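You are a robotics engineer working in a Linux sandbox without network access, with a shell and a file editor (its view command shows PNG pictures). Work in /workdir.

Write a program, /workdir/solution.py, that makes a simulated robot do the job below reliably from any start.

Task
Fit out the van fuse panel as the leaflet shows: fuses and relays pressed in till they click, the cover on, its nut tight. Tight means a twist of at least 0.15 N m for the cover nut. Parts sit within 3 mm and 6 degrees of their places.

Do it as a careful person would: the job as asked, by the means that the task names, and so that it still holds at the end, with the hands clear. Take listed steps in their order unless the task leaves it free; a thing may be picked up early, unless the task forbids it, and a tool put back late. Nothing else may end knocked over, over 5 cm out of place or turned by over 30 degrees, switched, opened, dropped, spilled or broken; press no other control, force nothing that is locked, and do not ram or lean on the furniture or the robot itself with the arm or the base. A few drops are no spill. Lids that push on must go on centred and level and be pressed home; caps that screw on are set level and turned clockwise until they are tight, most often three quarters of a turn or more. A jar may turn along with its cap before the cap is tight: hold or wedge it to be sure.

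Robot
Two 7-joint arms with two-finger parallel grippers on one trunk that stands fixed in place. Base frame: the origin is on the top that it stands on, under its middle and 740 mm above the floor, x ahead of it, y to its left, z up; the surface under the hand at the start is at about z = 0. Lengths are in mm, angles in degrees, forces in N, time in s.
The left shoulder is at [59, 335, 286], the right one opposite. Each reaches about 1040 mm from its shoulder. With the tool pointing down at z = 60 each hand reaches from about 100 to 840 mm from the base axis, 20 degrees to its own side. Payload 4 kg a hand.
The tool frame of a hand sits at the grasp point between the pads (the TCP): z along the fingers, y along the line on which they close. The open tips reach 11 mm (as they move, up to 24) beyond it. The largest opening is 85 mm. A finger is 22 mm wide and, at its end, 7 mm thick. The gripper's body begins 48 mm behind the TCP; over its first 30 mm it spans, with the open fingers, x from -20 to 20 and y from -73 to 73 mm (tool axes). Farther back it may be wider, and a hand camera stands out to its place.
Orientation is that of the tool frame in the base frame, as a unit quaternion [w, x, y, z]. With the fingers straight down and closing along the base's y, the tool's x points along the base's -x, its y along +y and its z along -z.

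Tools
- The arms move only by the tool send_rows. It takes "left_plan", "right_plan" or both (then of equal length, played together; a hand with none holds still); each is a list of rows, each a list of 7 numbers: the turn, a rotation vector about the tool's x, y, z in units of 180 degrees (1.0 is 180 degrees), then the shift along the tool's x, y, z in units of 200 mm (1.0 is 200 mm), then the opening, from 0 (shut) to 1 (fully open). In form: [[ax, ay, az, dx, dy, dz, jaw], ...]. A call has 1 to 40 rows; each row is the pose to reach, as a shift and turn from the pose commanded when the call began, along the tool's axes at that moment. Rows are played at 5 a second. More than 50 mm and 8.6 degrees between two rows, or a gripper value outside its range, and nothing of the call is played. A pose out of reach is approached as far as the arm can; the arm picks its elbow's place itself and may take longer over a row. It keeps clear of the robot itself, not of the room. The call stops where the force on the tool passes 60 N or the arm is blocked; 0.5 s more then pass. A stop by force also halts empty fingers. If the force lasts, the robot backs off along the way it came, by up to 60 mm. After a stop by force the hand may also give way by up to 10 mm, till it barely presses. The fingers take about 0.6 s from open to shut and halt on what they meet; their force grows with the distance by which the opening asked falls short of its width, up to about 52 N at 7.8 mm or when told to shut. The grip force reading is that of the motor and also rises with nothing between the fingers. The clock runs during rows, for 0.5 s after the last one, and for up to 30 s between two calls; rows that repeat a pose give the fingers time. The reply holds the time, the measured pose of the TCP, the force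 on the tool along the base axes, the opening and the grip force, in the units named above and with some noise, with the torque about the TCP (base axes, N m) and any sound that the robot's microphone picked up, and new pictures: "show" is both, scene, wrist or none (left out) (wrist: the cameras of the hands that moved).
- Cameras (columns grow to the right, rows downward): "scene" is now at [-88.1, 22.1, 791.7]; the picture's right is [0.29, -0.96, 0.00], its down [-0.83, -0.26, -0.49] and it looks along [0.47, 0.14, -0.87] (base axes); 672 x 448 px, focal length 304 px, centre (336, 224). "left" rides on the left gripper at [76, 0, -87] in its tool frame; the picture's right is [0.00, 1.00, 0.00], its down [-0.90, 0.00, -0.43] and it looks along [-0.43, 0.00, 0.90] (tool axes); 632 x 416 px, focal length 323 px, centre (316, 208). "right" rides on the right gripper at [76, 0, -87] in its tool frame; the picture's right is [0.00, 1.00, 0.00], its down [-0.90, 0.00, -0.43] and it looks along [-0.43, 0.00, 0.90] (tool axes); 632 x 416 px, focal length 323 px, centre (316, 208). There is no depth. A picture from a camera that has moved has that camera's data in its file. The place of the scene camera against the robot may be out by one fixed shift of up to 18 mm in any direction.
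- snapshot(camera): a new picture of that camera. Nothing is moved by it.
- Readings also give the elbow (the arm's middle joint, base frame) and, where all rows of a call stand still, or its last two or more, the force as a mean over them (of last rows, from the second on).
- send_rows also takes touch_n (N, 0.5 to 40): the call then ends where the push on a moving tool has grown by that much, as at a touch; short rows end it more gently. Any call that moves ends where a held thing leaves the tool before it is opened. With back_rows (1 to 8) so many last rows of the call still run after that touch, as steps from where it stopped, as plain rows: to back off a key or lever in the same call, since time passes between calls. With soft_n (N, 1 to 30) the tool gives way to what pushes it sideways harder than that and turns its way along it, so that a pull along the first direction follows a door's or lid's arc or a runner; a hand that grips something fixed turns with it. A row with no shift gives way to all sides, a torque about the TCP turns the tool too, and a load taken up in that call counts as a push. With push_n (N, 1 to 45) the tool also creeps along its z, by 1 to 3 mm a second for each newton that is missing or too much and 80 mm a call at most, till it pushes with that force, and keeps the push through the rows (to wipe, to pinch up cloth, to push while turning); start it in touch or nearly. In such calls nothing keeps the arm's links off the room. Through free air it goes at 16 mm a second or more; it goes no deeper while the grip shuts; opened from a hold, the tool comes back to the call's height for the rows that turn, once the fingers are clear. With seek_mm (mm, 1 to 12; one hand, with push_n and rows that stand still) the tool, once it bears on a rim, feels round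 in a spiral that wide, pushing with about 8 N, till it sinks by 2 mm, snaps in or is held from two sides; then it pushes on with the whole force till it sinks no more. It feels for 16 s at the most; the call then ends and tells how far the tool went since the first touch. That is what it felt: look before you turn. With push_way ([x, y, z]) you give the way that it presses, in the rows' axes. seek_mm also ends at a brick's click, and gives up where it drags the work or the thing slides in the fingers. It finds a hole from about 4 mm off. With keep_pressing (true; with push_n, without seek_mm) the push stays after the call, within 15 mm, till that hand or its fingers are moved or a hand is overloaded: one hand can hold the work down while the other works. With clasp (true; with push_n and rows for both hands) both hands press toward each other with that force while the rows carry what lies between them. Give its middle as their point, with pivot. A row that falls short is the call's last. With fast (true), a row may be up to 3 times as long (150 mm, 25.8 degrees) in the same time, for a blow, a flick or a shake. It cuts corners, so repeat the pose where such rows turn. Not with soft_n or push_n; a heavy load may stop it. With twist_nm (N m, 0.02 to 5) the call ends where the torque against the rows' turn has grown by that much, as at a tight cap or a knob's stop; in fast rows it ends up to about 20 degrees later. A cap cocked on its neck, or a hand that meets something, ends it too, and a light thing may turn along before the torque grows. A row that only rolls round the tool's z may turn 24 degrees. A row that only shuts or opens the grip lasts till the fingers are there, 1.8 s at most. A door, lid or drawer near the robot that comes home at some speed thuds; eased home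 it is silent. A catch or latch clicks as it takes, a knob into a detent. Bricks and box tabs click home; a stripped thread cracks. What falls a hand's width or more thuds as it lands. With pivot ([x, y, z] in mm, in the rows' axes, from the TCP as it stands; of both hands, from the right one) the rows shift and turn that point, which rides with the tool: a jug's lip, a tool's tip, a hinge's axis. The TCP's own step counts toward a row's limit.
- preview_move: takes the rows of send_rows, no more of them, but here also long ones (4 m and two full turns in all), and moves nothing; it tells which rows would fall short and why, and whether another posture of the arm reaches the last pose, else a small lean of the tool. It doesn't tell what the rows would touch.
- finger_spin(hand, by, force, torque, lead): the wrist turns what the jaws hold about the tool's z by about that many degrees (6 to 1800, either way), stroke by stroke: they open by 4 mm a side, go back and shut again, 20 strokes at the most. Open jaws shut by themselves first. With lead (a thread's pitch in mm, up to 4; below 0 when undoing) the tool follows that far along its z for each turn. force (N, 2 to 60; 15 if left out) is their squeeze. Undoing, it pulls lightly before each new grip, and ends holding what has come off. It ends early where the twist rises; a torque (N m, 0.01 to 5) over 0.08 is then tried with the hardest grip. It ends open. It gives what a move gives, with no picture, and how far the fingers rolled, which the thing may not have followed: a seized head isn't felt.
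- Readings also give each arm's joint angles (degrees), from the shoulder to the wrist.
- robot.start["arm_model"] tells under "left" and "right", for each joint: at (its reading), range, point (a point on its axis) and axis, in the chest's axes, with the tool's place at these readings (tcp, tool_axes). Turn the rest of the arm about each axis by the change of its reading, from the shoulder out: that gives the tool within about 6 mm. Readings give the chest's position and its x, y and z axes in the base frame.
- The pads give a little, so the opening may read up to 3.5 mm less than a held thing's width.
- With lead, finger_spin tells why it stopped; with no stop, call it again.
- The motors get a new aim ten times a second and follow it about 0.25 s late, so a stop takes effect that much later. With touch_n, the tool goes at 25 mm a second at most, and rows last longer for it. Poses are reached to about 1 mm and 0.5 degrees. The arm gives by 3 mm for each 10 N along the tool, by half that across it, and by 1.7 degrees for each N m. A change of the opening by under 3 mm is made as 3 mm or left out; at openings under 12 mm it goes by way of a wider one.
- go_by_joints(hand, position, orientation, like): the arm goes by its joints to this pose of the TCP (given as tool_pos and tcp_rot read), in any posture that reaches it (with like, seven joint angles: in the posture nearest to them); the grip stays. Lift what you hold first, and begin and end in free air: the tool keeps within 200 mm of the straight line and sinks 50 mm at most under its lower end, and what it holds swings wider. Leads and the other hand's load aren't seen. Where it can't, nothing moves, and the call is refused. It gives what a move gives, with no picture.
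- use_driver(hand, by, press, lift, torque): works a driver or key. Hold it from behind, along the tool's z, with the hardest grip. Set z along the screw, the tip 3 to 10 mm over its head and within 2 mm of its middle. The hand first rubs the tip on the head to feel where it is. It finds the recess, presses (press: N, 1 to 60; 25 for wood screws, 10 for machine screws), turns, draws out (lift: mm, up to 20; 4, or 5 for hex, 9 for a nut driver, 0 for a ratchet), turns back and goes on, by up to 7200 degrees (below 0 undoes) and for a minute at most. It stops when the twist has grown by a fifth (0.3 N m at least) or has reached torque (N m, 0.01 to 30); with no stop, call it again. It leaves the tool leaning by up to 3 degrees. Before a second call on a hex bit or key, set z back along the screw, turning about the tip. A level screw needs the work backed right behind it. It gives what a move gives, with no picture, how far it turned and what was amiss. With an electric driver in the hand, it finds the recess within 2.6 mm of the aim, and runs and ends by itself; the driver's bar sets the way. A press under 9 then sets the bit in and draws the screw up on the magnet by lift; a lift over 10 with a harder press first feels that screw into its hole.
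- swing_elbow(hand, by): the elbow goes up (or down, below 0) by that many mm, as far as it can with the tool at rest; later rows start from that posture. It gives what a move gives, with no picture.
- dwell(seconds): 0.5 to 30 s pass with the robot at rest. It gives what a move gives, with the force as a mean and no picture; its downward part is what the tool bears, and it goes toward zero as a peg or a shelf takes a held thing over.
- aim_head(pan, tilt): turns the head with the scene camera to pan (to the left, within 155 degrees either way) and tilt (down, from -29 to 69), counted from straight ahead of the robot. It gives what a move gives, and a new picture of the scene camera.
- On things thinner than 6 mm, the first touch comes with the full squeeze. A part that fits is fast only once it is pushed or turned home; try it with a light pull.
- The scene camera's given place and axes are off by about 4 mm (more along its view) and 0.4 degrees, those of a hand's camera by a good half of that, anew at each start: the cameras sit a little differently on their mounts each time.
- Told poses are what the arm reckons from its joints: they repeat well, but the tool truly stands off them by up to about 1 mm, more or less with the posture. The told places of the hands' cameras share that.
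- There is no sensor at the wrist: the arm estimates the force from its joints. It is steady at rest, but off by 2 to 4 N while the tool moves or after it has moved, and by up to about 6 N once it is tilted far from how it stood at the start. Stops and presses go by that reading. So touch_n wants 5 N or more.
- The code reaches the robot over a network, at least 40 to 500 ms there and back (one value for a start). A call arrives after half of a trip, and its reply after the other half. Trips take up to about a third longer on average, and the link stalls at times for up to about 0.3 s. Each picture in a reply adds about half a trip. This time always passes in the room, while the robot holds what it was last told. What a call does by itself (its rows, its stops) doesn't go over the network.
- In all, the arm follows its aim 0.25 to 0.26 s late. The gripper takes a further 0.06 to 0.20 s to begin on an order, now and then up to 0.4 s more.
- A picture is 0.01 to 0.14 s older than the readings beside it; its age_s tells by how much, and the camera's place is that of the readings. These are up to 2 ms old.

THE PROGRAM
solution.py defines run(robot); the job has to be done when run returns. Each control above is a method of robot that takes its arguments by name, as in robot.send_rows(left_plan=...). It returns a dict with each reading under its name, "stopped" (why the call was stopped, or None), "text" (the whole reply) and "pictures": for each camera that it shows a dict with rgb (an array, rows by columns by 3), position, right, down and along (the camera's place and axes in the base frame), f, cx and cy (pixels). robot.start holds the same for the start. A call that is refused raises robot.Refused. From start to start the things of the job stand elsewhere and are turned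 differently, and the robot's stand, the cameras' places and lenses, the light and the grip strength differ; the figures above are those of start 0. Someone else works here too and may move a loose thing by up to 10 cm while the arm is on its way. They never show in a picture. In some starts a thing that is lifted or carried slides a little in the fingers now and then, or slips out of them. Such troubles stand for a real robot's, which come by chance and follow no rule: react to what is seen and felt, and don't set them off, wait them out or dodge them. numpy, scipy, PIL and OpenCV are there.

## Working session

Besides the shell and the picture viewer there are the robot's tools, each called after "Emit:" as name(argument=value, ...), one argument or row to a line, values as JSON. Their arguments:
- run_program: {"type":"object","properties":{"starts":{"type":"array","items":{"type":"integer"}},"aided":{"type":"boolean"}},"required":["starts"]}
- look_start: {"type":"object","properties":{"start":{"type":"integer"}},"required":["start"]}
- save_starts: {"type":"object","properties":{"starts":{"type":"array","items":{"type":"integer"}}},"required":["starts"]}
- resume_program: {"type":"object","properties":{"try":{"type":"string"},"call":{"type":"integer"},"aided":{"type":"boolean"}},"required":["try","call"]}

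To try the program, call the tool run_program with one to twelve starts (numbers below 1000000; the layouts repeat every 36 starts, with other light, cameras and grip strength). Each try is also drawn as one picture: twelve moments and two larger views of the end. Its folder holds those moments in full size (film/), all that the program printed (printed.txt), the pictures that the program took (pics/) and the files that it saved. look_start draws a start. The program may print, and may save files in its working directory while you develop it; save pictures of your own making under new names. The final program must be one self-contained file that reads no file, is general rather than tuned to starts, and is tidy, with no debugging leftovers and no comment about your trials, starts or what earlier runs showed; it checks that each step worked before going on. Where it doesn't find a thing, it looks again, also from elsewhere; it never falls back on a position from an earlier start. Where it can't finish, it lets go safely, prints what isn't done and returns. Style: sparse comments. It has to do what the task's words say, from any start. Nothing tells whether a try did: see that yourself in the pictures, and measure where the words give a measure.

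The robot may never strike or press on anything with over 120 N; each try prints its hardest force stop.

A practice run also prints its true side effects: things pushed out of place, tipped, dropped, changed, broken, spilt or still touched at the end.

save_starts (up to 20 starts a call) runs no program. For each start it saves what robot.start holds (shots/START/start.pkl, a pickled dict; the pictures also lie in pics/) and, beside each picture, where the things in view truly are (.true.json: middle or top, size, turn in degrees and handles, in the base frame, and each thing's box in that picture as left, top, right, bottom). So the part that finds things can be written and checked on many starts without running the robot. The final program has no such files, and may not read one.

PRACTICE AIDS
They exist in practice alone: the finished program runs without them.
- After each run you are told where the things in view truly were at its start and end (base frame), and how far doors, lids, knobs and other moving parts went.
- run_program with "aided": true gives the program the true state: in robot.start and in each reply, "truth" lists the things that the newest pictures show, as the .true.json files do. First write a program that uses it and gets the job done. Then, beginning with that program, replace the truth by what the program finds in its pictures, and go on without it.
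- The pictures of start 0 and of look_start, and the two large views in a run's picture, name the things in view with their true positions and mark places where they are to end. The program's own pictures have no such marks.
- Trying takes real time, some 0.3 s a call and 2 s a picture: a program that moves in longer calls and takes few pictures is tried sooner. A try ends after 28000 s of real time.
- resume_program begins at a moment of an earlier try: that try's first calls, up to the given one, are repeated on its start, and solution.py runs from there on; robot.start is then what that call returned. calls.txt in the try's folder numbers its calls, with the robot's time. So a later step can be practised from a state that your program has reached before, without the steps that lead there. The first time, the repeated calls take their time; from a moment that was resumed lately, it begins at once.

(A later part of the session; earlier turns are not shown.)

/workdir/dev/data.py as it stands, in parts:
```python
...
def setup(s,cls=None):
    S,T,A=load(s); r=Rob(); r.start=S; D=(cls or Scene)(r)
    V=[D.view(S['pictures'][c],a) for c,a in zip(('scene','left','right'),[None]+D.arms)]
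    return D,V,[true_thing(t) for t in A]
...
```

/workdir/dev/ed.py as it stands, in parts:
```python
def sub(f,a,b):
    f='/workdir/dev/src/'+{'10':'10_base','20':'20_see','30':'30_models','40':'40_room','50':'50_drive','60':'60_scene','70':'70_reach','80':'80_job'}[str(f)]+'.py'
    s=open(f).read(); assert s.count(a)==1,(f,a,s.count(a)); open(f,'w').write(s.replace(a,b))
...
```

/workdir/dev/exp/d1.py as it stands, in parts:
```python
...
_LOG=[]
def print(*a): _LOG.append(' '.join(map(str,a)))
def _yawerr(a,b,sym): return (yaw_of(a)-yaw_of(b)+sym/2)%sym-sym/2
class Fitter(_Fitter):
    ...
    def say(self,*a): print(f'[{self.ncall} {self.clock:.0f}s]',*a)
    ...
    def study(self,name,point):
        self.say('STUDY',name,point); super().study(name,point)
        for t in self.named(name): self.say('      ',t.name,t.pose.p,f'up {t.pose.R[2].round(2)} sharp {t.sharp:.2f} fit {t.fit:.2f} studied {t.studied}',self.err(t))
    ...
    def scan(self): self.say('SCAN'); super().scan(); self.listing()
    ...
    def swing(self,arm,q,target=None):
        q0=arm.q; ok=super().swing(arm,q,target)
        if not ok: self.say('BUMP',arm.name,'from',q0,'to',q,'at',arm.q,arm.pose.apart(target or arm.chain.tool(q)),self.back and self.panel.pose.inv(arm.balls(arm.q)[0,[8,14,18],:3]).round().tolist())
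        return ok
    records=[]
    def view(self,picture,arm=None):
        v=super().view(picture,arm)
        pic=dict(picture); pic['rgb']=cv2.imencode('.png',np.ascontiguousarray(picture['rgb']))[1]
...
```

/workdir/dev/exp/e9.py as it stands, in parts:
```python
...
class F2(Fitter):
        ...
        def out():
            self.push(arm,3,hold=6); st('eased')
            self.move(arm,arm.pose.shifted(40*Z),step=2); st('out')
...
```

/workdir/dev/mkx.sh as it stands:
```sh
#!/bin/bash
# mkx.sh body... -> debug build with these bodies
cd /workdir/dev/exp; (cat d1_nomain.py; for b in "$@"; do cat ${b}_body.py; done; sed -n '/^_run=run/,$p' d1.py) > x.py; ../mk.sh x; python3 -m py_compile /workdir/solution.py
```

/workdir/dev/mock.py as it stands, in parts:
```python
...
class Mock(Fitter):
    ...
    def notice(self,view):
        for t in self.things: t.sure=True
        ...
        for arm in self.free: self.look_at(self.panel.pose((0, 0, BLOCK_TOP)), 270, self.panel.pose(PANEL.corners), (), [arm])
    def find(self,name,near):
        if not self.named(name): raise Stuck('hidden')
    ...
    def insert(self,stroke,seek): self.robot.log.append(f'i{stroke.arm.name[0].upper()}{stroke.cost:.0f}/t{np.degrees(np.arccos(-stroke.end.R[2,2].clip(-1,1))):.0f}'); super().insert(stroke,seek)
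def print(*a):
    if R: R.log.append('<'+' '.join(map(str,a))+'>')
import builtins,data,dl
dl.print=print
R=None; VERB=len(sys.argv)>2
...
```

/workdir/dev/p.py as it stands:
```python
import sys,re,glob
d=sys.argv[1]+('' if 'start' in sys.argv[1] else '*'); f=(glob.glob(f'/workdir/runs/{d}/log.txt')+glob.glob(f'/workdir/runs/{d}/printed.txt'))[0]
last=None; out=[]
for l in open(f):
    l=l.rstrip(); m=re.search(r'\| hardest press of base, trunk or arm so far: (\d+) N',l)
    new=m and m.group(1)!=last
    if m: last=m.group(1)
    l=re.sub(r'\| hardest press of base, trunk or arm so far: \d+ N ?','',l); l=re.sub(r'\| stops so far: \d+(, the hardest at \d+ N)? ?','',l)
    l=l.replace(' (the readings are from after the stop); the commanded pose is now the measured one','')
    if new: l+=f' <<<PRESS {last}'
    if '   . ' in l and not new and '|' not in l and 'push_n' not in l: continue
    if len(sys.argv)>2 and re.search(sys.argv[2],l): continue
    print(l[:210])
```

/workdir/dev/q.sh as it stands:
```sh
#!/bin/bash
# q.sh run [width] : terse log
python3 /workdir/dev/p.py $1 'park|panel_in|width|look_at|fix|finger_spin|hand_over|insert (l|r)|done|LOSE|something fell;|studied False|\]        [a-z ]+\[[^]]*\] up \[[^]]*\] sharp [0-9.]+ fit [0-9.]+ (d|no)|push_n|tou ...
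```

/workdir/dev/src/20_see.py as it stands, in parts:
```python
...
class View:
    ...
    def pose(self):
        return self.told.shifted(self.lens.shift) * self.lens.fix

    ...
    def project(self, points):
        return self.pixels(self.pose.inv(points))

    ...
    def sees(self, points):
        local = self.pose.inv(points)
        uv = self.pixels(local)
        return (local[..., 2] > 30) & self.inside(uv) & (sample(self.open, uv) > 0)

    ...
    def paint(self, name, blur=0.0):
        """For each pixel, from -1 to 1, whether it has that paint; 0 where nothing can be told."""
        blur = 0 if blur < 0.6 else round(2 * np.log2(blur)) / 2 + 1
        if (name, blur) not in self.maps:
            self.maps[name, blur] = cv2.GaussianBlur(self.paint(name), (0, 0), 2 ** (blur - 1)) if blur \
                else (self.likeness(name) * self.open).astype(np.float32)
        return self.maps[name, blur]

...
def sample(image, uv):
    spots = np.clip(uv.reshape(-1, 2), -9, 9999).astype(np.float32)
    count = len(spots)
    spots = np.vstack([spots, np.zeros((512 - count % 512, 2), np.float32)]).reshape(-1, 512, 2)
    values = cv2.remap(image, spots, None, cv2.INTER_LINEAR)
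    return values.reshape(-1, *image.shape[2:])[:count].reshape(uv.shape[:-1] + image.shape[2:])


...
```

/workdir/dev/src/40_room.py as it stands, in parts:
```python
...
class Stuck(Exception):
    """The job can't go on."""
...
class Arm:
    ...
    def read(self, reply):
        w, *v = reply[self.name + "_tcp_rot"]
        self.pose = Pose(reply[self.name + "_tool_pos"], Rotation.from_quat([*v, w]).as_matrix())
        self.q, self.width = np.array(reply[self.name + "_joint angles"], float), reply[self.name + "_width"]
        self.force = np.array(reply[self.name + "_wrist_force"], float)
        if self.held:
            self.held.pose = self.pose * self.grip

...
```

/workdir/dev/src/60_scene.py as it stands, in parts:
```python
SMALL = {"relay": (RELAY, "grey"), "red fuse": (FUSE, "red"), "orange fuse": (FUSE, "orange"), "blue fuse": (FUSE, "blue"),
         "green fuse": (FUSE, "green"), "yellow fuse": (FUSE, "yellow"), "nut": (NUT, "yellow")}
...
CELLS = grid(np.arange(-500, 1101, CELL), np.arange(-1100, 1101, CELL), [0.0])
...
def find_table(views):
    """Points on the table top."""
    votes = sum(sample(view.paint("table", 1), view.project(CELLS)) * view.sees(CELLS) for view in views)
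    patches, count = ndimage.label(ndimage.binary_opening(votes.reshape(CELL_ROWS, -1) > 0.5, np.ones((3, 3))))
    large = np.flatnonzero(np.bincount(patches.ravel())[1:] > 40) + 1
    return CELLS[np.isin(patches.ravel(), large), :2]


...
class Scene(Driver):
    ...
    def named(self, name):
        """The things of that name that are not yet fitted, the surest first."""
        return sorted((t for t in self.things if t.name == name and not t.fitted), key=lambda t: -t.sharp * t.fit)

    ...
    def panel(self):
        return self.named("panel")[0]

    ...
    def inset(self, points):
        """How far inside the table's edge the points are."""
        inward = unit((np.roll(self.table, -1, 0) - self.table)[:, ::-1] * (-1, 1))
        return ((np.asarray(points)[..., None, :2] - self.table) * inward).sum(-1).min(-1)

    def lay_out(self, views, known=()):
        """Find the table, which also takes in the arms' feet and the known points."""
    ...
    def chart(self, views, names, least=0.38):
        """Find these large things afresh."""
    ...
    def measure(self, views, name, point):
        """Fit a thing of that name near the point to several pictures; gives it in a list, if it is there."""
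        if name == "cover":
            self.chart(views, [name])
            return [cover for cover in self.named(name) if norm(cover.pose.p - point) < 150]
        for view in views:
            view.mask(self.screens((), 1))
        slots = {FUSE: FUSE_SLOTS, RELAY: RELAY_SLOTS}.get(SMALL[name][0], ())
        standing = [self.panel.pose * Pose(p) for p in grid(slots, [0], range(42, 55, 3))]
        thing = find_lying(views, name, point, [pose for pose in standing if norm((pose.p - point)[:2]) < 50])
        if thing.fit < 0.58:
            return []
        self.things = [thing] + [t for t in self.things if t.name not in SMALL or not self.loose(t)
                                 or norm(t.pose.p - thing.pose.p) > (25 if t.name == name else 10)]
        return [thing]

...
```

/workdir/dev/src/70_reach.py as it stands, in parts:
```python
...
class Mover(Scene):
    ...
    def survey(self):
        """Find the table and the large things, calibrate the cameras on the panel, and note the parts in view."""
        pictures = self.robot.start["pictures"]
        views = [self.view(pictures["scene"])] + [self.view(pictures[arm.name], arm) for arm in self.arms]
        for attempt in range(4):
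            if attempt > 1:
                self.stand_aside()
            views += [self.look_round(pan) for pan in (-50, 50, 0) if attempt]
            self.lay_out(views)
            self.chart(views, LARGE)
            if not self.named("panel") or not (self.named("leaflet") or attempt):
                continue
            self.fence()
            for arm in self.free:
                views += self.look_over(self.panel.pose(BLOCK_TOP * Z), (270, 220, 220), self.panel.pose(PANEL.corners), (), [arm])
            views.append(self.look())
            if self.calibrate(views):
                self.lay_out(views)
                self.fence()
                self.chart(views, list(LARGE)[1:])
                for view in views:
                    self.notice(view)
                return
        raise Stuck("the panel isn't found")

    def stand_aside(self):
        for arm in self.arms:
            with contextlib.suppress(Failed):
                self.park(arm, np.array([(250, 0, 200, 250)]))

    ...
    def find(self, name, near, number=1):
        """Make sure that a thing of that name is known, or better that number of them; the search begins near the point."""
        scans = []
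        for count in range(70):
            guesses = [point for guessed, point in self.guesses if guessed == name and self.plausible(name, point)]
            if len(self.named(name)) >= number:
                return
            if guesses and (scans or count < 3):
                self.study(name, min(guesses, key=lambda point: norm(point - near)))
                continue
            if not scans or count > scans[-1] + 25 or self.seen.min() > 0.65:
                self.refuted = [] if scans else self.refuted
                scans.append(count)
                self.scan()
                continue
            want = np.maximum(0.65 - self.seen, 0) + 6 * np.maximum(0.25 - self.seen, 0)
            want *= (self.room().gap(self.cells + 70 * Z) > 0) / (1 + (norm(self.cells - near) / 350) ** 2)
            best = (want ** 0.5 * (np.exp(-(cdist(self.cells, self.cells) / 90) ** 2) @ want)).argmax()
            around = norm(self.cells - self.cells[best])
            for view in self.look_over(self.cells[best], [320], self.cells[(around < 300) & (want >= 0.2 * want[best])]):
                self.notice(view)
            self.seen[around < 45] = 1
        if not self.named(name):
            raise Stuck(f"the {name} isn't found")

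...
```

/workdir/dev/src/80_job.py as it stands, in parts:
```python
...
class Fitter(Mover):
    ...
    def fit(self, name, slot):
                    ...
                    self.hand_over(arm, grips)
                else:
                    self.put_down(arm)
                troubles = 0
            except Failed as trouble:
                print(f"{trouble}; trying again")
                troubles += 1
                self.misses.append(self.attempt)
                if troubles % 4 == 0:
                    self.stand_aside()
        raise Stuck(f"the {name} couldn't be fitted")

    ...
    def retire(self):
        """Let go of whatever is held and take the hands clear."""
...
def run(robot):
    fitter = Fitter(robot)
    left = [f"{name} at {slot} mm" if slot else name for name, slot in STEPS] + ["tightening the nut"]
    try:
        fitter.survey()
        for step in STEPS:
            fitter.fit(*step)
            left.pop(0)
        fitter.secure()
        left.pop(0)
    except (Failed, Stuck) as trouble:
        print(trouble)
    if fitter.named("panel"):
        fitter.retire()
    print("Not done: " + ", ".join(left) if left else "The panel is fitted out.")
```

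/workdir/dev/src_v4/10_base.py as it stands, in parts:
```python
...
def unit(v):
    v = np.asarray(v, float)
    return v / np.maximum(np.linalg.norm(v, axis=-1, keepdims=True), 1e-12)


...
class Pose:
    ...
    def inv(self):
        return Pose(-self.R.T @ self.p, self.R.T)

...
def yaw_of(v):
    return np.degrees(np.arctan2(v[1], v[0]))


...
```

View /workdir/view/a.png

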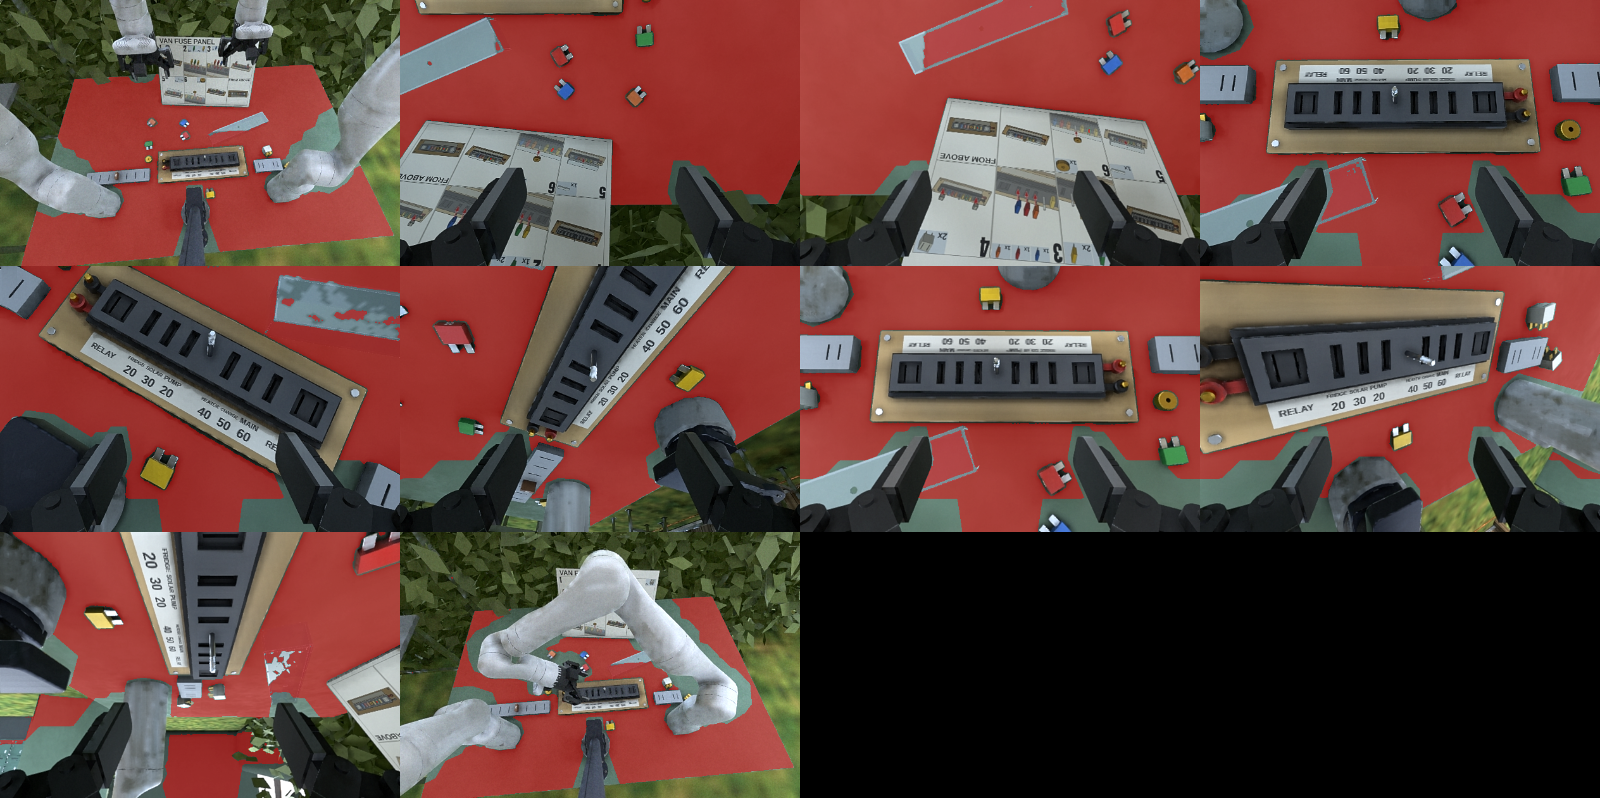

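```bash
cd /workdir/dev; ./q.sh 036_start3 120 | awk '/FIT yellow fuse -24/{f=1} f' | grep -v "^\[[0-9]* [0-9]*s\] [a-z]* [a-z]* \[" | head -50;  ./q.sh 036_start3 120 | awk '/FIT orange/{f=1} f' | head -30; ./q.sh 036_start3 140 | grep -B14 "FIT orange"
```

```text
[96 260s] === FIT yellow fuse -24
the right arm took another posture
[101 278s] STUDY yellow fuse [-141.78 97.82 4.45]
[107 294s] REFUSED go_by_joints was refused: it found no way there; nothing moved {'position': array([ -60.9, -506.1, 10
[108 296s] REFUSED go_by_joints was refused: it found no way there; nothing moved {'position': array([ -60.9, -506.1, 10
[120 328s] STUDY yellow fuse [-187.45 42.66 20. ]
[130 349s] STUDY yellow fuse [-193.85 -5.52 20. ]
[132 352s] STUDY yellow fuse [-136.87 -3.41 20. ]
[135 365s] SCAN
[143 390s] STUDY yellow fuse [-288.42 -476.76 20. ]
[145 393s] STUDY yellow fuse [-307.26 -410.3 20. ]
[147 396s] STUDY yellow fuse [-320.27 -534.72 20. ]
[151 407s] STUDY yellow fuse [-374.05 -526.62 23.35]
there is no way to take the yellow fuse
[163 443s] STUDY yellow fuse [-364.71 -418.75 23.35]
[169 461s] STUDY yellow fuse [-382.76 -455.97 20. ]
[171 464s] STUDY yellow fuse [-336.91 -384.06 20. ]
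[173 467s] STUDY yellow fuse [-404.11 -397.53 20. ]
[175 470s] SCAN
[183 490s] STUDY yellow fuse [-339.05 -491.4 20. ]
[191 509s] STUDY yellow fuse [-307.8 -361.85 20. ]
[193 511s] STUDY yellow fuse [-342.19 -341.88 20. ]
[195 514s] STUDY yellow fuse [-295.58 -316.55 20. ]
[201 529s] STUDY yellow fuse [-266.44 -88.44 20. ]
[207 554s] STUDY yellow fuse [-237.34 -98.69 20. ]
there is no way to take the yellow fuse
[215 576s] STUDY yellow fuse [-271.86 -162.33 20. ]
[227 604s] STUDY yellow fuse [-309.25 -200.77 20. ]
[229 607s] STUDY yellow fuse [-295.52 -246.97 20. ]
[236 629s] STUDY yellow fuse [-259.39 -232.54 20. ]
[238 632s] SCAN
[244 647s] STUDY yellow fuse [-302.83 -161.03 20. ]
[251 671s] STUDY yellow fuse [-330.61 -235.39 20. ]
[253 676s] STUDY yellow fuse [-326.21 -142.41 20. ]
[259 693s] STUDY yellow fuse [-258.69 -273.09 20. ]
[261 701s] STUDY yellow fuse [-291.11 -183.17 20. ]
[263 704s] STUDY yellow fuse [-224.92 -191.86 20. ]
[265 707s] STUDY yellow fuse [-308.12 -281.27 20. ]
[267 710s] STUDY yellow fuse [-270.24 -199.56 20. ]
[295 792s] STUDY yellow fuse [-217.73 -159.95 14.55]
[303 818s] STUDY yellow fuse [-228.05 -343.68 20. ]
[307 831s] STUDY yellow fuse [-203.12 -316.24 20. ]
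there is no way to take the yellow fuse
[319 868s] STUDY yellow fuse [-274.39 -347.32 20. ]
[321 877s] STUDY yellow fuse [-263.35 -381.5 20. ]
[325 884s] STUDY yellow fuse [-191.2 -376.68 20. ]
[327 887s] STUDY yellow fuse [-173.77 -342.62 20. ]
[329 890s] STUDY yellow fuse [-151.17 -385.7 20. ]
[331 893s] SCAN
[336 905s] STUDY yellow fuse [-181.84 -411.59 20. ]
[1877 5322s] === FIT orange fuse 24
[1879 5326s] grasp orange fuse left cost 30 tilt 0 open 48 fit 0.87 up [1. 0. 0.] [411.14 172.72 4.45] d [-0.35 -0.79 0.
[1906 5381s] === FIT red fuse 48
[1909 5388s] grasp red fuse right cost 31 tilt 0 open 48 fit 0.91 up [1. 0. 0.] [328.73 21.7 4.45] d [-0.35 0.25 0. ] ya
[1937 5450s] === FIT blue fuse 72
[1942 5459s] grasp blue fuse right cost 23 tilt 0 open 48 fit 0.88 up [1. 0. 0.] [396.38 28.68 4.45] d [-0.03 0.12 0. ] 
the left arm took another posture
[1976 5546s] === FIT relay -112
[1978 5552s] grasp relay left cost 32 tilt 0 open 42 fit 0.85 up [1. 0. 0.] [ 226.37 -320.02 14. ] d [ 0.01 -0.26 0. ] y
[2008 5617s] === FIT relay 112
[2015 5651s] grasp relay right cost 86 tilt 30 open 50 fit 0.82 up [1. 0. 0.] [ 139.15 -398.95 14. ] d [-0.4 0.28 0. ] y
[2040 5711s] === FIT cover 0
[2042 5713s] grasp cover left cost 1 tilt 0 open 70 fit 0.88 up [0. 0. 1.] [ 335.69 -214.65 0. ] d [-0.31 -0.65 0. ] yaw
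[2055 5739s] === FIT nut 0
[2061 5759s] grasp nut right cost 2 tilt 0 open 39 fit 0.84 up [0. 0. 1.] [226.27 182.28 7. ] d [-0.73 0.28 0. ] yaw -63
[2074 5789s] tighten
The panel is fitted out.
[1762 5000s] STUDY yellow fuse [213.57 101.57 20. ]
[1768 5020s] STUDY yellow fuse [242.38 58.23 20. ]
[1775 5038s] STUDY yellow fuse [230.91 21.76 20. ]
[1781 5064s] STUDY yellow fuse [243.14 -11.19 20. ]
[1788 5083s] STUDY yellow fuse [241.32 -47.99 20. ]
[1794 5098s] STUDY yellow fuse [ 133.46 -190.14 20. ]
[1801 5119s] STUDY yellow fuse [235.72 -84.27 20. ]
[1809 5138s] STUDY yellow fuse [ 235.32 -119.6 20. ]
[1815 5152s] STUDY yellow fuse [ 234.99 -155.62 20. ]
[1828 5198s] grasp yellow fuse left cost 82 tilt 45 open 48 fit 0.93 up [1. 0. 0.] [ 83.2 427.18 4.45] d [0.06 0.26 0. ] yaw -0.5
the yellow fuse wasn't where the fingers went
[1838 5237s] SCAN
[1849 5262s] grasp yellow fuse left cost 60 tilt 30 open 48 fit 0.92 up [1. 0. 0.] [101.35 523.63 4.45] d [ 0.07 -0.12 0. ] yaw -0.7
[1866 5298s] REFUSED go_by_joints was refused: it found no way there; nothing moved {'position': array([194.8, -26.2, 146.2]), 'like': array
[1877 5322s] === FIT orange fuse 24
```

```bash
cd /workdir/dev; grep -l "another posture" /workdir/runs/03*/log.txt | xargs grep -c "another posture"; python3 - <<'E'
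from ed import *
sub(60,'''    """Points on the table top."""
    votes = sum(sample(view.paint("table", 1), view.project(CELLS)) * view.sees(CELLS) for view in views)
''','''    """Points on the table top, from the sight lines that come down steeply."""
    votes = sum(sample(view.paint("table", 1), view.project(CELLS)) * view.sees(CELLS) * (unit(view.pose.p - CELLS)[:, 2] > 0.5)
                for view in views)
''')
E
cat ed.py; sed -n 1,200p exp/d3_body.py
```

```text
/workdir/runs/036_start3/log.txt:3
/workdir/runs/036_start32/log.txt:1
def sub(f,a,b):
    f='/workdir/dev/src/'+{'10':'10_base','20':'20_see','30':'30_models','40':'40_room','50':'50_drive','60':'60_scene','70':'70_reach','80':'80_job'}[str(f)]+'.py'
    s=open(f).read(); assert s.count(a)==1,(f,a,s.count(a)); open(f,'w').write(s.replace(a,b))
def between(f,a,b,new):
    f='/workdir/dev/src/'+{'10':'10_base','20':'20_see','30':'30_models','40':'40_room','50':'50_drive','60':'60_scene','70':'70_reach','80':'80_job'}[str(f)]+'.py'
    s=open(f).read(); assert s.count(a)==1,(f,a,s.count(a)); i=s.index(a); j=s.index(b,i+1) if b else len(s); open(f,'w').write(s[:i]+new+s[j:])
_Fitter2=Fitter
INJECT=('fuse','relay','nut')
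class Fitter(_Fitter2):
    due=None
    def fit(self,name,slot):
        self.dice=getattr(self,'dice',None) or np.random.default_rng(int(abs(self.robot.start['pictures']['scene']['rgb'].astype(int).sum())))
        self.armed=any(k in name for k in INJECT) and (name,slot) not in getattr(self,'had',[]); self.had=getattr(self,'had',[])+[(name,slot)]
        self.due=None; super().fit(name,slot)
    def grasp(self,plan,thing):
        super().grasp(plan,thing)
        if self.armed: self.armed=False; self.due=self.dice.choice(['swing','insert_swing','hover','low'],p=[.3,.35,.25,.1]); self.phase='swing'
    def insert(self,stroke,t):
        self.phase='insert_swing'
        if self.due=='swing': self.due='insert_swing'
        super().insert(stroke,t)
    def drop(self,arm):
        self.say('DROP',self.due,arm.held.name,arm.held.pose.p,'panel frame',self.panel.pose.inv(arm.held.pose.p)); self.due=None
        jaw=arm.jaw; self.move(arm,jaw=arm.width+8,hold=2); self.move(arm,jaw=jaw,hold=3)
        raise Failed('something fell')
    def swing(self,arm,q,target=None):
        if arm.held and self.due==self.phase and self.due and target is not None:
            super().swing(arm,arm.q+(q-arm.q)*self.dice.uniform(0.15,0.98)); self.drop(arm)
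        return super().swing(arm,q,target)
    def gauge(self,arm):
        if self.due in('hover','insert_swing') and self.phase=='insert_swing': self.drop(arm)
        return super().gauge(arm)
    def enter(self,arm,*a):
        if self.due: self.drop(arm)
        return super().enter(arm,*a)
```

```bash
cd /workdir/dev; cat > e.py <<'E'
from ed import *
sub(70,'''                for view in views:
                    self.notice(view)
                return
        raise Stuck("the panel isn't found")''','''                for view in views:
                    self.notice(view)
                for cover in self.named("cover"):
                    self.study("cover", cover.pose.p)
                return
        raise Stuck("the panel isn't found")''')
sub(70,'''        for count in range(70):''','''        for count in range(120):''')
sub(70,'''            if guesses and (scans or count < 3):''','''            if guesses and (count % 2 if scans else count < 3):''')
sub(70,'''count > scans[-1] + 25 or self.seen.min() > 0.65:''','''count > scans[-1] + 40:''')
sub(60,'''        if thing.fit < 0.58:
''','''        if thing.fit < 0.58 or self.inset(thing.pose.p) < 0:
''')
sub(80,'''                if troubles % 4 == 0:
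                    self.stand_aside()
''','''                if troubles % 3 == 0:
                    self.scan()
''')
sub(80,'''    except (Failed, Stuck) as trouble:
        print(trouble)
    if fitter.named("panel"):
        fitter.retire()
    print("Not done: " + ", ".join(left) if left else "The panel is fitted out.")''','''    except (Failed, Stuck) as trouble:
        print(trouble)
    except Exception as error:
        print(f"unforeseen trouble: {error!r}")
    if fitter.named("panel"):
        fitter.retire()
    print("Not done: " + ", ".join(left) if left else "The panel is fitted out.")''')
for f in ('exp/d1.py','exp/d1_nomain.py'):
    s=open(f).read()
    s=s.replace("def print(*a): _LOG.append(' '.join(map(str,a)))","def print(*a):\n    import traceback\n    _LOG.append(' '.join(map(str,a))+(traceback.format_exc() if 'unforeseen' in str(a[0]) else ''))")
    s=s.replace("        q0=arm.q; ok=super().swing(arm,q,target)\n","        q0=arm.q\n        try: ok=super().swing(arm,q,target)\n        except Failed as e:\n            if 'posture' in str(e): self.say('POSTURE from',q0,'to',q,'at',arm.q)\n            raise\n")
    open(f,'w').write(s)
E
python3 e.py; sed -i 's/    def find(self,name,near):/    def scan(self): self.stand_aside()\n    def find(self,name,near,number=1):/' mock.py; ./mkx.sh; cat > t4.py <<'E'
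from data import *
for s in range(36):
    D,V,T=setup(s); D.lay_out(V); D.chart(V,['panel'])
    c=D.panel.pose.inv(np.pad(D.table,((0,0),(0,1))))
    P=np.array([t.pose.p for t in T if t.name in SMALL or t.name=='cover'])
    q=D.panel.pose.inv(P)
    print(s,c.min(0)[:2].round(),c.max(0)[:2].round(),'parts',len(P),'inset',D.inset(P).min().round(),q.min(0)[:2].round(),q.max(0)[:2].round(),'robot',D.panel.pose.inv(np.zeros(3))[:2].round(),round(yaw_of(D.panel.pose.R[:,0])))
E
export OMP_NUM_THREADS=1 OPENBLAS_NUM_THREADS=1; python3 t4.py
```

```text
0 [-642. -326.] [672. 512.] parts 10 inset 99.0 [-541. -188.] [255. 141.] robot [405. -43.] -135
1 [-635. -301.] [652. 528.] parts 9 inset 173.0 [-424. -126.] [221. 153.] robot [-148. -199.] -91
2 [-647. -327.] [667. 510.] parts 10 inset 161.0 [-438. -165.] [272. 155.] robot [410. -28.] -137
3 [-626. -327.] [658. 519.] parts 8 inset 197.0 [-229. -121.] [276. 229.] robot [ -45. -183.] -90
4 [-648. -321.] [674. 518.] parts 10 inset 90.0 [-552. -111.] [ 83. 196.] robot [403. -55.] -134
5 [-647. -354.] [516. 510.] parts 10 inset 103.0 [-539. -229.] [292. 193.] robot [298.  49.] -179
6 [-624. -311.] [640. 514.] parts 10 inset 135.0 [-487. -133.] [381. 201.] robot [-181. -249.] -90
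7 [-661. -376.] [501. 556.] parts 10 inset 162.0 [-484. -170.] [106. 207.] robot [305.  22.] -175
8 [-637. -318.] [665. 523.] parts 10 inset 158.0 [-310. -155.] [383. 181.] robot [-139. -193.] -90
9 [-635. -331.] [676. 510.] parts 10 inset 166.0 [-452. -157.] [293. 194.] robot [409. -48.] -135
10 [-633. -322.] [650. 522.] parts 10 inset 166.0 [-417. -153.] [214. 159.] robot [-153. -239.] -90
11 [-648. -312.] [655. 512.] parts 9 inset 113.0 [-532. -191.] [209. 177.] robot [-244. -250.] -90
12 [-642. -319.] [676. 516.] parts 10 inset 115.0 [-472. -187.] [227. 207.] robot [405. -51.] -134
13 [-644. -323.] [674. 523.] parts 10 inset 61.0 [-576. -135.] [135. 158.] robot [405. -55.] -134
14 [-640. -314.] [673. 517.] parts 10 inset 103.0 [-533. -148.] [229. 143.] robot [400. -58.] -133
15 [-645. -331.] [674. 505.] parts 10 inset 94.0 [-547. -188.] [302. 203.] robot [405. -49.] -134
16 [-633. -308.] [669. 521.] parts 10 inset 109.0 [-337. -196.] [368. 186.] robot [-128. -185.] -90
17 [-623. -314.] [637. 507.] parts 10 inset 50.0 [-448. -263.] [199. 161.] robot [-203. -254.] -90
18 [-640. -312.] [625. 515.] parts 10 inset 107.0 [-457. -199.] [238. 201.] robot [-199. -227.] -90
19 [-629. -314.] [651. 508.] parts 9 inset 117.0 [-409. -197.] [324. 158.] robot [-188. -233.] -90
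20 [-628. -310.] [654. 512.] parts 9 inset 147.0 [-453. -154.] [148. 197.] robot [-206. -250.] -90
21 [-652. -311.] [661. 511.] parts 10 inset 111.0 [-536. -149.] [308. 134.] robot [395. -42.] -135
22 [-658. -331.] [653. 518.] parts 10 inset 110.0 [-533. -198.] [328. 182.] robot [-256. -170.] -89
23 [-648. -326.] [635. 498.] parts 10 inset 92.0 [-445. -231.] [294. 208.] robot [-207. -243.] -90
24 [-635. -315.] [675. 527.] parts 9 inset 139.0 [-453. -174.] [302. 193.] robot [405.  42.] -134
25 [-644. -323.] [673. 515.] parts 9 inset 112.0 [-291. -202.] [224. 196.] robot [405. -53.] -134
26 [-640. -317.] [649. 505.] parts 10 inset 133.0 [-455. -178.] [317. 211.] robot [-236. -210.] -90
27 [-643. -336.] [677. 516.] parts 9 inset 76.0 [-388. -239.] [243. 180.] robot [407. -54.] -134
28 [-643. -322.] [649. 513.] parts 10 inset 113.0 [-494. -205.] [250. 238.] robot [-240. -191.] -89
29 [-647. -311.] [634. 510.] parts 10 inset 143.0 [-391. -168.] [371. 201.] robot [ 154. -191.] -90
30 [-635. -309.] [666. 512.] parts 9 inset 144.0 [-328. -164.] [248. 187.] robot [-135. -248.] -90
31 [-660. -323.] [648. 523.] parts 10 inset 103.0 [-522. -214.] [312. 143.] robot [-257. -227.] -89
32 [-636. -344.] [507. 500.] parts 10 inset 86.0 [-549. -196.] [130. 202.] robot [305.  60.] -180
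33 [-639. -320.] [678. 524.] parts 10 inset 80.0 [-468. -234.] [375. 177.] robot [410. -50.] -134
34 [-666. -335.] [649. 526.] parts 10 inset 111.0 [-477. -198.] [112. 176.] robot [-263. -200.] -89
35 [-632. -321.] [645. 510.] parts 10 inset 72.0 [-432. -228.] [252. 139.] robot [-210. -183.] -89
```

Emit:
run_program(
  starts=[39,47,56,68],
  aided=true,
)

```text
start 39: the program ran to its end; ended at 1263 s after 453 calls; force stops 0; side effects: none; picture: runs/037_start39/film.png
truly, at the start (base frame, mm): fuse cover middle [336.0, -214.0, 18.0], turned 110.0 degrees; green fuse middle [293.0, 184.0, 5.0], turned -173.0 degrees; yellow fuse middle [69.0, -61.0, 5.0], turned 3.0 degrees; orange fuse middle [407.0, 178.0, 5.0], turned 135.0 degrees; red fuse middle [326.0, 27.0, 5.0], turned 119.0 degrees; blue fuse middle [392.0, 24.0, 5.0], turned -134.0 degrees; plug-in relay middle [221.0, -321.0, 14.0], turned -167.0 degrees; cover nut middle [227.0, 182.0, 7.0], turned -46.0 degrees; leaflet middle [581.0, -92.0, 133.0], turned -97.0 degrees; relay holder middle [160.0, -310.0, 8.0], turned -90.0 degrees
truly, at the end (base frame, mm): fuse cover middle [195.0, -50.0, 44.0], turned 90.0 degrees; yellow fuse middle [195.0, -26.0, 34.0], turned 90.0 degrees; green fuse middle [195.0, -2.0, 34.0], turned 90.0 degrees; yellow fuse middle [196.0, 22.0, 34.0], turned -90.0 degrees; orange fuse middle [195.0, -74.0, 34.0], turned 90.0 degrees; red fuse middle [195.0, -98.0, 34.0], turned -90.0 degrees; blue fuse middle [195.0, -122.0, 34.0], turned 90.0 degrees; plug-in relay middle [196.0, -162.0, 37.0], turned 90.0 degrees; plug-in relay middle [196.0, 62.0, 37.0], turned -90.0 degrees; cover nut middle [195.0, -50.0, 69.0], turned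 -5.0 degrees; brown fuse middle [160.0, 300.0, 20.0], turned -90.0 degrees; fuse holder middle [160.0, 300.0, 8.0], turned -90.0 degrees; relay holder middle [160.0, -310.0, 8.0], turned -90.0 degrees; leaflet middle [581.0, -92.0, 133.0], turned -97.0 degrees
3 retries; The panel is fitted out.

start 47: the program ran to its end; ended at 1057 s after 392 calls; force stops 0; side effects: none; picture: runs/037_start47/film.png
truly, at the start (base frame, mm): fuse cover middle [411.0, -454.0, 18.0], turned -108.0 degrees; yellow fuse middle [353.0, 285.0, 5.0], turned 136.0 degrees; green fuse middle [62.0, 105.0, 5.0], turned 68.0 degrees; yellow fuse middle [370.0, -192.0, 5.0], turned -2.0 degrees; orange fuse middle [248.0, 282.0, 5.0], turned -70.0 degrees; red fuse middle [432.0, -133.0, 5.0], turned 32.0 degrees; blue fuse middle [148.0, 106.0, 5.0], turned 111.0 degrees; plug-in relay middle [132.0, -240.0, 14.0], turned 172.0 degrees; cover nut middle [117.0, -129.0, 7.0], turned 137.0 degrees; leaflet middle [626.0, -157.0, 133.0], turned -94.0 degrees; relay holder middle [210.0, -510.0, 8.0], turned -90.0 degrees; brown fuse middle [210.0, 100.0, 20.0], turned -90.0 degrees; fuse holder middle [210.0, 100.0, 8.0], turned -90.0 degrees
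truly, at the end (base frame, mm): fuse cover middle [245.0, -250.0, 44.0], turned 90.0 degrees; yellow fuse middle [246.0, -226.0, 34.0], turned -90.0 degrees; green fuse middle [245.0, -202.0, 34.0], turned 90.0 degrees; yellow fuse middle [245.0, -178.0, 34.0], turned -90.0 degrees; orange fuse middle [245.0, -274.0, 34.0], turned -90.0 degrees; red fuse middle [245.0, -298.0, 34.0], turned 90.0 degrees; blue fuse middle [245.0, -322.0, 34.0], turned 90.0 degrees; plug-in relay middle [246.0, -362.0, 37.0], turned -90.0 degrees; plug-in relay middle [246.0, -138.0, 37.0], turned -90.0 degrees; cover nut middle [245.0, -250.0, 69.0], turned 169.0 degrees; relay holder middle [210.0, -510.0, 8.0], turned -90.0 degrees
2 retries; The panel is fitted out.

start 56: the program ran to its end; ended at 1018 s after 364 calls; force stops 0; side effects: none; picture: runs/037_start56/film.png
truly, at the start (base frame, mm): fuse cover middle [373.0, -355.0, 18.0], turned 76.0 degrees; yellow fuse middle [394.0, 2.0, 5.0], turned -8.0 degrees; green fuse middle [102.0, 245.0, 5.0], turned 31.0 degrees; yellow fuse middle [445.0, 147.0, 5.0], turned 114.0 degrees; orange fuse middle [281.0, 111.0, 5.0], turned 78.0 degrees; red fuse middle [342.0, 130.0, 5.0], turned 25.0 degrees; blue fuse middle [403.0, -100.0, 5.0], turned -34.0 degrees; plug-in relay middle [114.0, -115.0, 14.0], turned 2.0 degrees; cover nut middle [323.0, 246.0, 7.0], turned -129.0 degrees; leaflet middle [643.0, -167.0, 133.0], turned -93.0 degrees; relay holder middle [210.0, -460.0, 8.0], turned -90.0 degrees
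truly, at the end (base frame, mm): fuse cover middle [245.0, -200.0, 44.0], turned 90.0 degrees; yellow fuse middle [246.0, -128.0, 34.0], turned -90.0 degrees; green fuse middle [245.0, -152.0, 34.0], turned -90.0 degrees; yellow fuse middle [245.0, -176.0, 34.0], turned -90.0 degrees; orange fuse middle [245.0, -224.0, 34.0], turned -90.0 degrees; red fuse middle [245.0, -248.0, 34.0], turned -90.0 degrees; blue fuse middle [245.0, -272.0, 34.0], turned -90.0 degrees; plug-in relay middle [245.0, -312.0, 37.0], turned 90.0 degrees; plug-in relay middle [246.0, -88.0, 37.0], turned -90.0 degrees; cover nut middle [245.0, -200.0, 69.0], turned -41.0 degrees; relay holder middle [210.0, -460.0, 8.0], turned -90.0 degrees
0 retries; The panel is fitted out.

start 68: the program ran to its end; ended at 1248 s after 570 calls; force stops 0; side effects: none; picture: runs/037_start68/film.png
truly, at the start (base frame, mm): fuse cover middle [493.0, -84.0, 18.0], turned 7.0 degrees; yellow fuse middle [848.0, -4.0, 5.0], turned 152.0 degrees; green fuse middle [499.0, 222.0, 5.0], turned -135.0 degrees; yellow fuse middle [552.0, 25.0, 5.0], turned 122.0 degrees; orange fuse middle [756.0, 166.0, 5.0], turned -21.0 degrees; red fuse middle [715.0, -38.0, 5.0], turned 110.0 degrees; blue fuse middle [832.0, 62.0, 5.0], turned 143.0 degrees; plug-in relay middle [249.0, -144.0, 14.0], turned -150.0 degrees; plug-in relay middle [179.0, 254.0, 14.0], turned -30.0 degrees; cover nut middle [413.0, 187.0, 7.0], turned -80.0 degrees; leaflet middle [421.0, -308.0, 133.0], turned -171.0 degrees; brown fuse middle [650.0, 90.0, 20.0], turned -180.0 degrees
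truly, at the end (base frame, mm): fuse cover middle [300.0, 54.0, 44.0], turned 0.0 degrees; yellow fuse middle [324.0, 55.0, 35.0], turned -180.0 degrees; green fuse middle [348.0, 56.0, 34.0], turned 0.0 degrees; yellow fuse middle [372.0, 56.0, 34.0], turned 0.0 degrees; orange fuse middle [276.0, 56.0, 34.0], turned 0.0 degrees; red fuse middle [252.0, 55.0, 34.0], turned -180.0 degrees; blue fuse middle [228.0, 55.0, 34.0], turned -180.0 degrees; plug-in relay middle [412.0, 56.0, 37.0], turned 0.0 degrees; plug-in relay middle [188.0, 54.0, 37.0], turned 180.0 degrees; cover nut middle [300.0, 55.0, 69.0], turned -130.0 degrees; brown fuse middle [650.0, 90.0, 20.0], turned -180.0 degrees; fuse holder middle [650.0, 90.0, 8.0], turned -180.0 degrees; relay holder middle [40.0, 90.0, 8.0], turned -180.0 degrees
1 retries; The panel is fitted out.
```

```bash
cd /workdir/dev; for s in 39 47 56 68; do echo "=== $s"; ./q.sh 037_start$s 170 | grep -v -E "grasp .* cost [0-9]{1,2} |=== FIT|REFUSED" | head -48; done
```

```text
=== 39
[29 98s] . go_by_joints left {} p [377. -18.7 155.5] F [-1.4 0.1 -0.4] w 0.0 | heard: thud | stopped (left hand): the held thing left the tool; the commanded pose is now 
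something fell from the left hand
[33 102s] STUDY yellow fuse [371.44 -35.7 0. ]
[35 110s] yellow fuse [394.7 -16.13 4.45] up [1. 0. 0.] fit 0.76 studied True d [-1.17 0.51 0. ] yaw -1.8
[35 110s] STUDY yellow fuse [266.67 -70.2 20. ]
[47 133s] yellow fuse [394.7 -16.13 4.45] up [1. 0. 0.] fit 0.76 studied True d [-1.17 0.51 0. ] yaw -1.8
[47 133s] STUDY yellow fuse [121.76 6.09 20. ]
[58 156s] yellow fuse [394.7 -16.13 4.45] up [1. 0. 0.] fit 0.76 studied True d [-1.17 0.51 0. ] yaw -1.8
[58 156s] SCAN
[68 180s] STUDY yellow fuse [240.97 24.2 20. ]
[74 200s] yellow fuse [394.7 -16.13 4.45] up [1. 0. 0.] fit 0.76 studied True d [-1.17 0.51 0. ] yaw -1.8
[76 205s] STUDY yellow fuse [ 231.83 -102.6 20. ]
[87 227s] yellow fuse [394.7 -16.13 4.45] up [1. 0. 0.] fit 0.76 studied True d [-1.17 0.51 0. ] yaw -1.8
[89 233s] STUDY yellow fuse [231.45 69.72 20. ]
[95 249s] yellow fuse [394.7 -16.13 4.45] up [1. 0. 0.] fit 0.76 studied True d [-1.17 0.51 0. ] yaw -1.8
the yellow fuse wasn't where the fingers went
[115 300s] . send_rows left {} p [401. -68.8 95.1] F [-0.8 0.8 -1.3] w 0.0 | stopped in row 8 (left hand): the held thing left the tool; the commanded pose is now the mea
[254 634s] gauge left SLID [3.94 0. 2.75] [ -0. -24. 0.] w 28.8 | true shift [ 0.7 0.6 -0.18] down [0. 0. 1.]
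the red fuse lies awry in the hand
[266 677s] PRESS
[307 770s] . send_rows left {} p [ 226. -318.8 78.5] F [-0.2 -0.1 -1. ] w 0.0 | stopped in row 5 (left hand): the held thing left the tool; the commanded pose is now the 
[313 778s] STUDY relay [ 226.56 -318.06 14. ]
[317 792s] relay [ 225.92 -318.85 14. ] up [1. 0. 0.] fit 0.88 studied True d [-0.44 -0.08 0. ] yaw -0.4
[369 921s] gauge left SLID [2.62 0. 1.83] [0. 0. 0.] w 28.0 | true shift [ 1.55 -0.46 3.04] down [0. 0. 1.]
[411 1015s] tighten
The panel is fitted out.
=== 47
[26 81s] . send_rows right {} p [ 369.7 -193.2 99.8] F [-1.4 -0.3 -2.9] w 0.0 | stopped in row 8 (right hand): the held thing left the tool; the commanded pose is now the
[61 157s] POSTURE from [ 30.6 14.1 36.3 99. -11.6 59. -105.4] to [ 52.64 -51.19 -1.51 115.24 -35.91 15.1 -82.8 ] at [ -45.4 -45.1 9.6 115.5 -105.5 110.4 -50.8]
the right arm took another posture
[135 332s] . send_rows right {} p [247.1 282.5 102.5] F [ 0.4 0.3 -0.8] w 0.0 | stopped in row 8 (right hand): the held thing left the tool; the commanded pose is now the
[160 386s] . go_by_joints left {} p [ 198.9 -151.9 131. ] F [-1.2 -0.1 0.3] w 0.0 | stopped (left hand): the held thing left the tool; the commanded pose is now the measu
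something fell from the left hand
[347 814s] tighten
The panel is fitted out.
=== 56
[235 560s] STUDY relay [ 290.57 -182.03 20. ]
[242 577s] STUDY relay [ 289.4 -244.01 20. ]
[249 597s] STUDY relay [ 170.11 -173.87 20. ]
[257 618s] SCAN
[321 773s] tighten
The panel is fitted out.
=== 68
the yellow fuse wasn't where the fingers went
[196 349s] STUDY yellow fuse [321.74 352.63 20. ]
[198 351s] STUDY yellow fuse [266.02 362.89 20. ]
[200 359s] STUDY yellow fuse [400.69 365.18 20. ]
[202 361s] SCAN
[511 974s] STUDY nut [412.51 185.76 7. ]
[513 977s] nut [413. 186.57 7. ] up [0. 0. 1.] fit 0.89 studied True d [ 0. -0.43 0. ] yaw -78.4
[528 1006s] tighten
The panel is fitted out.
```

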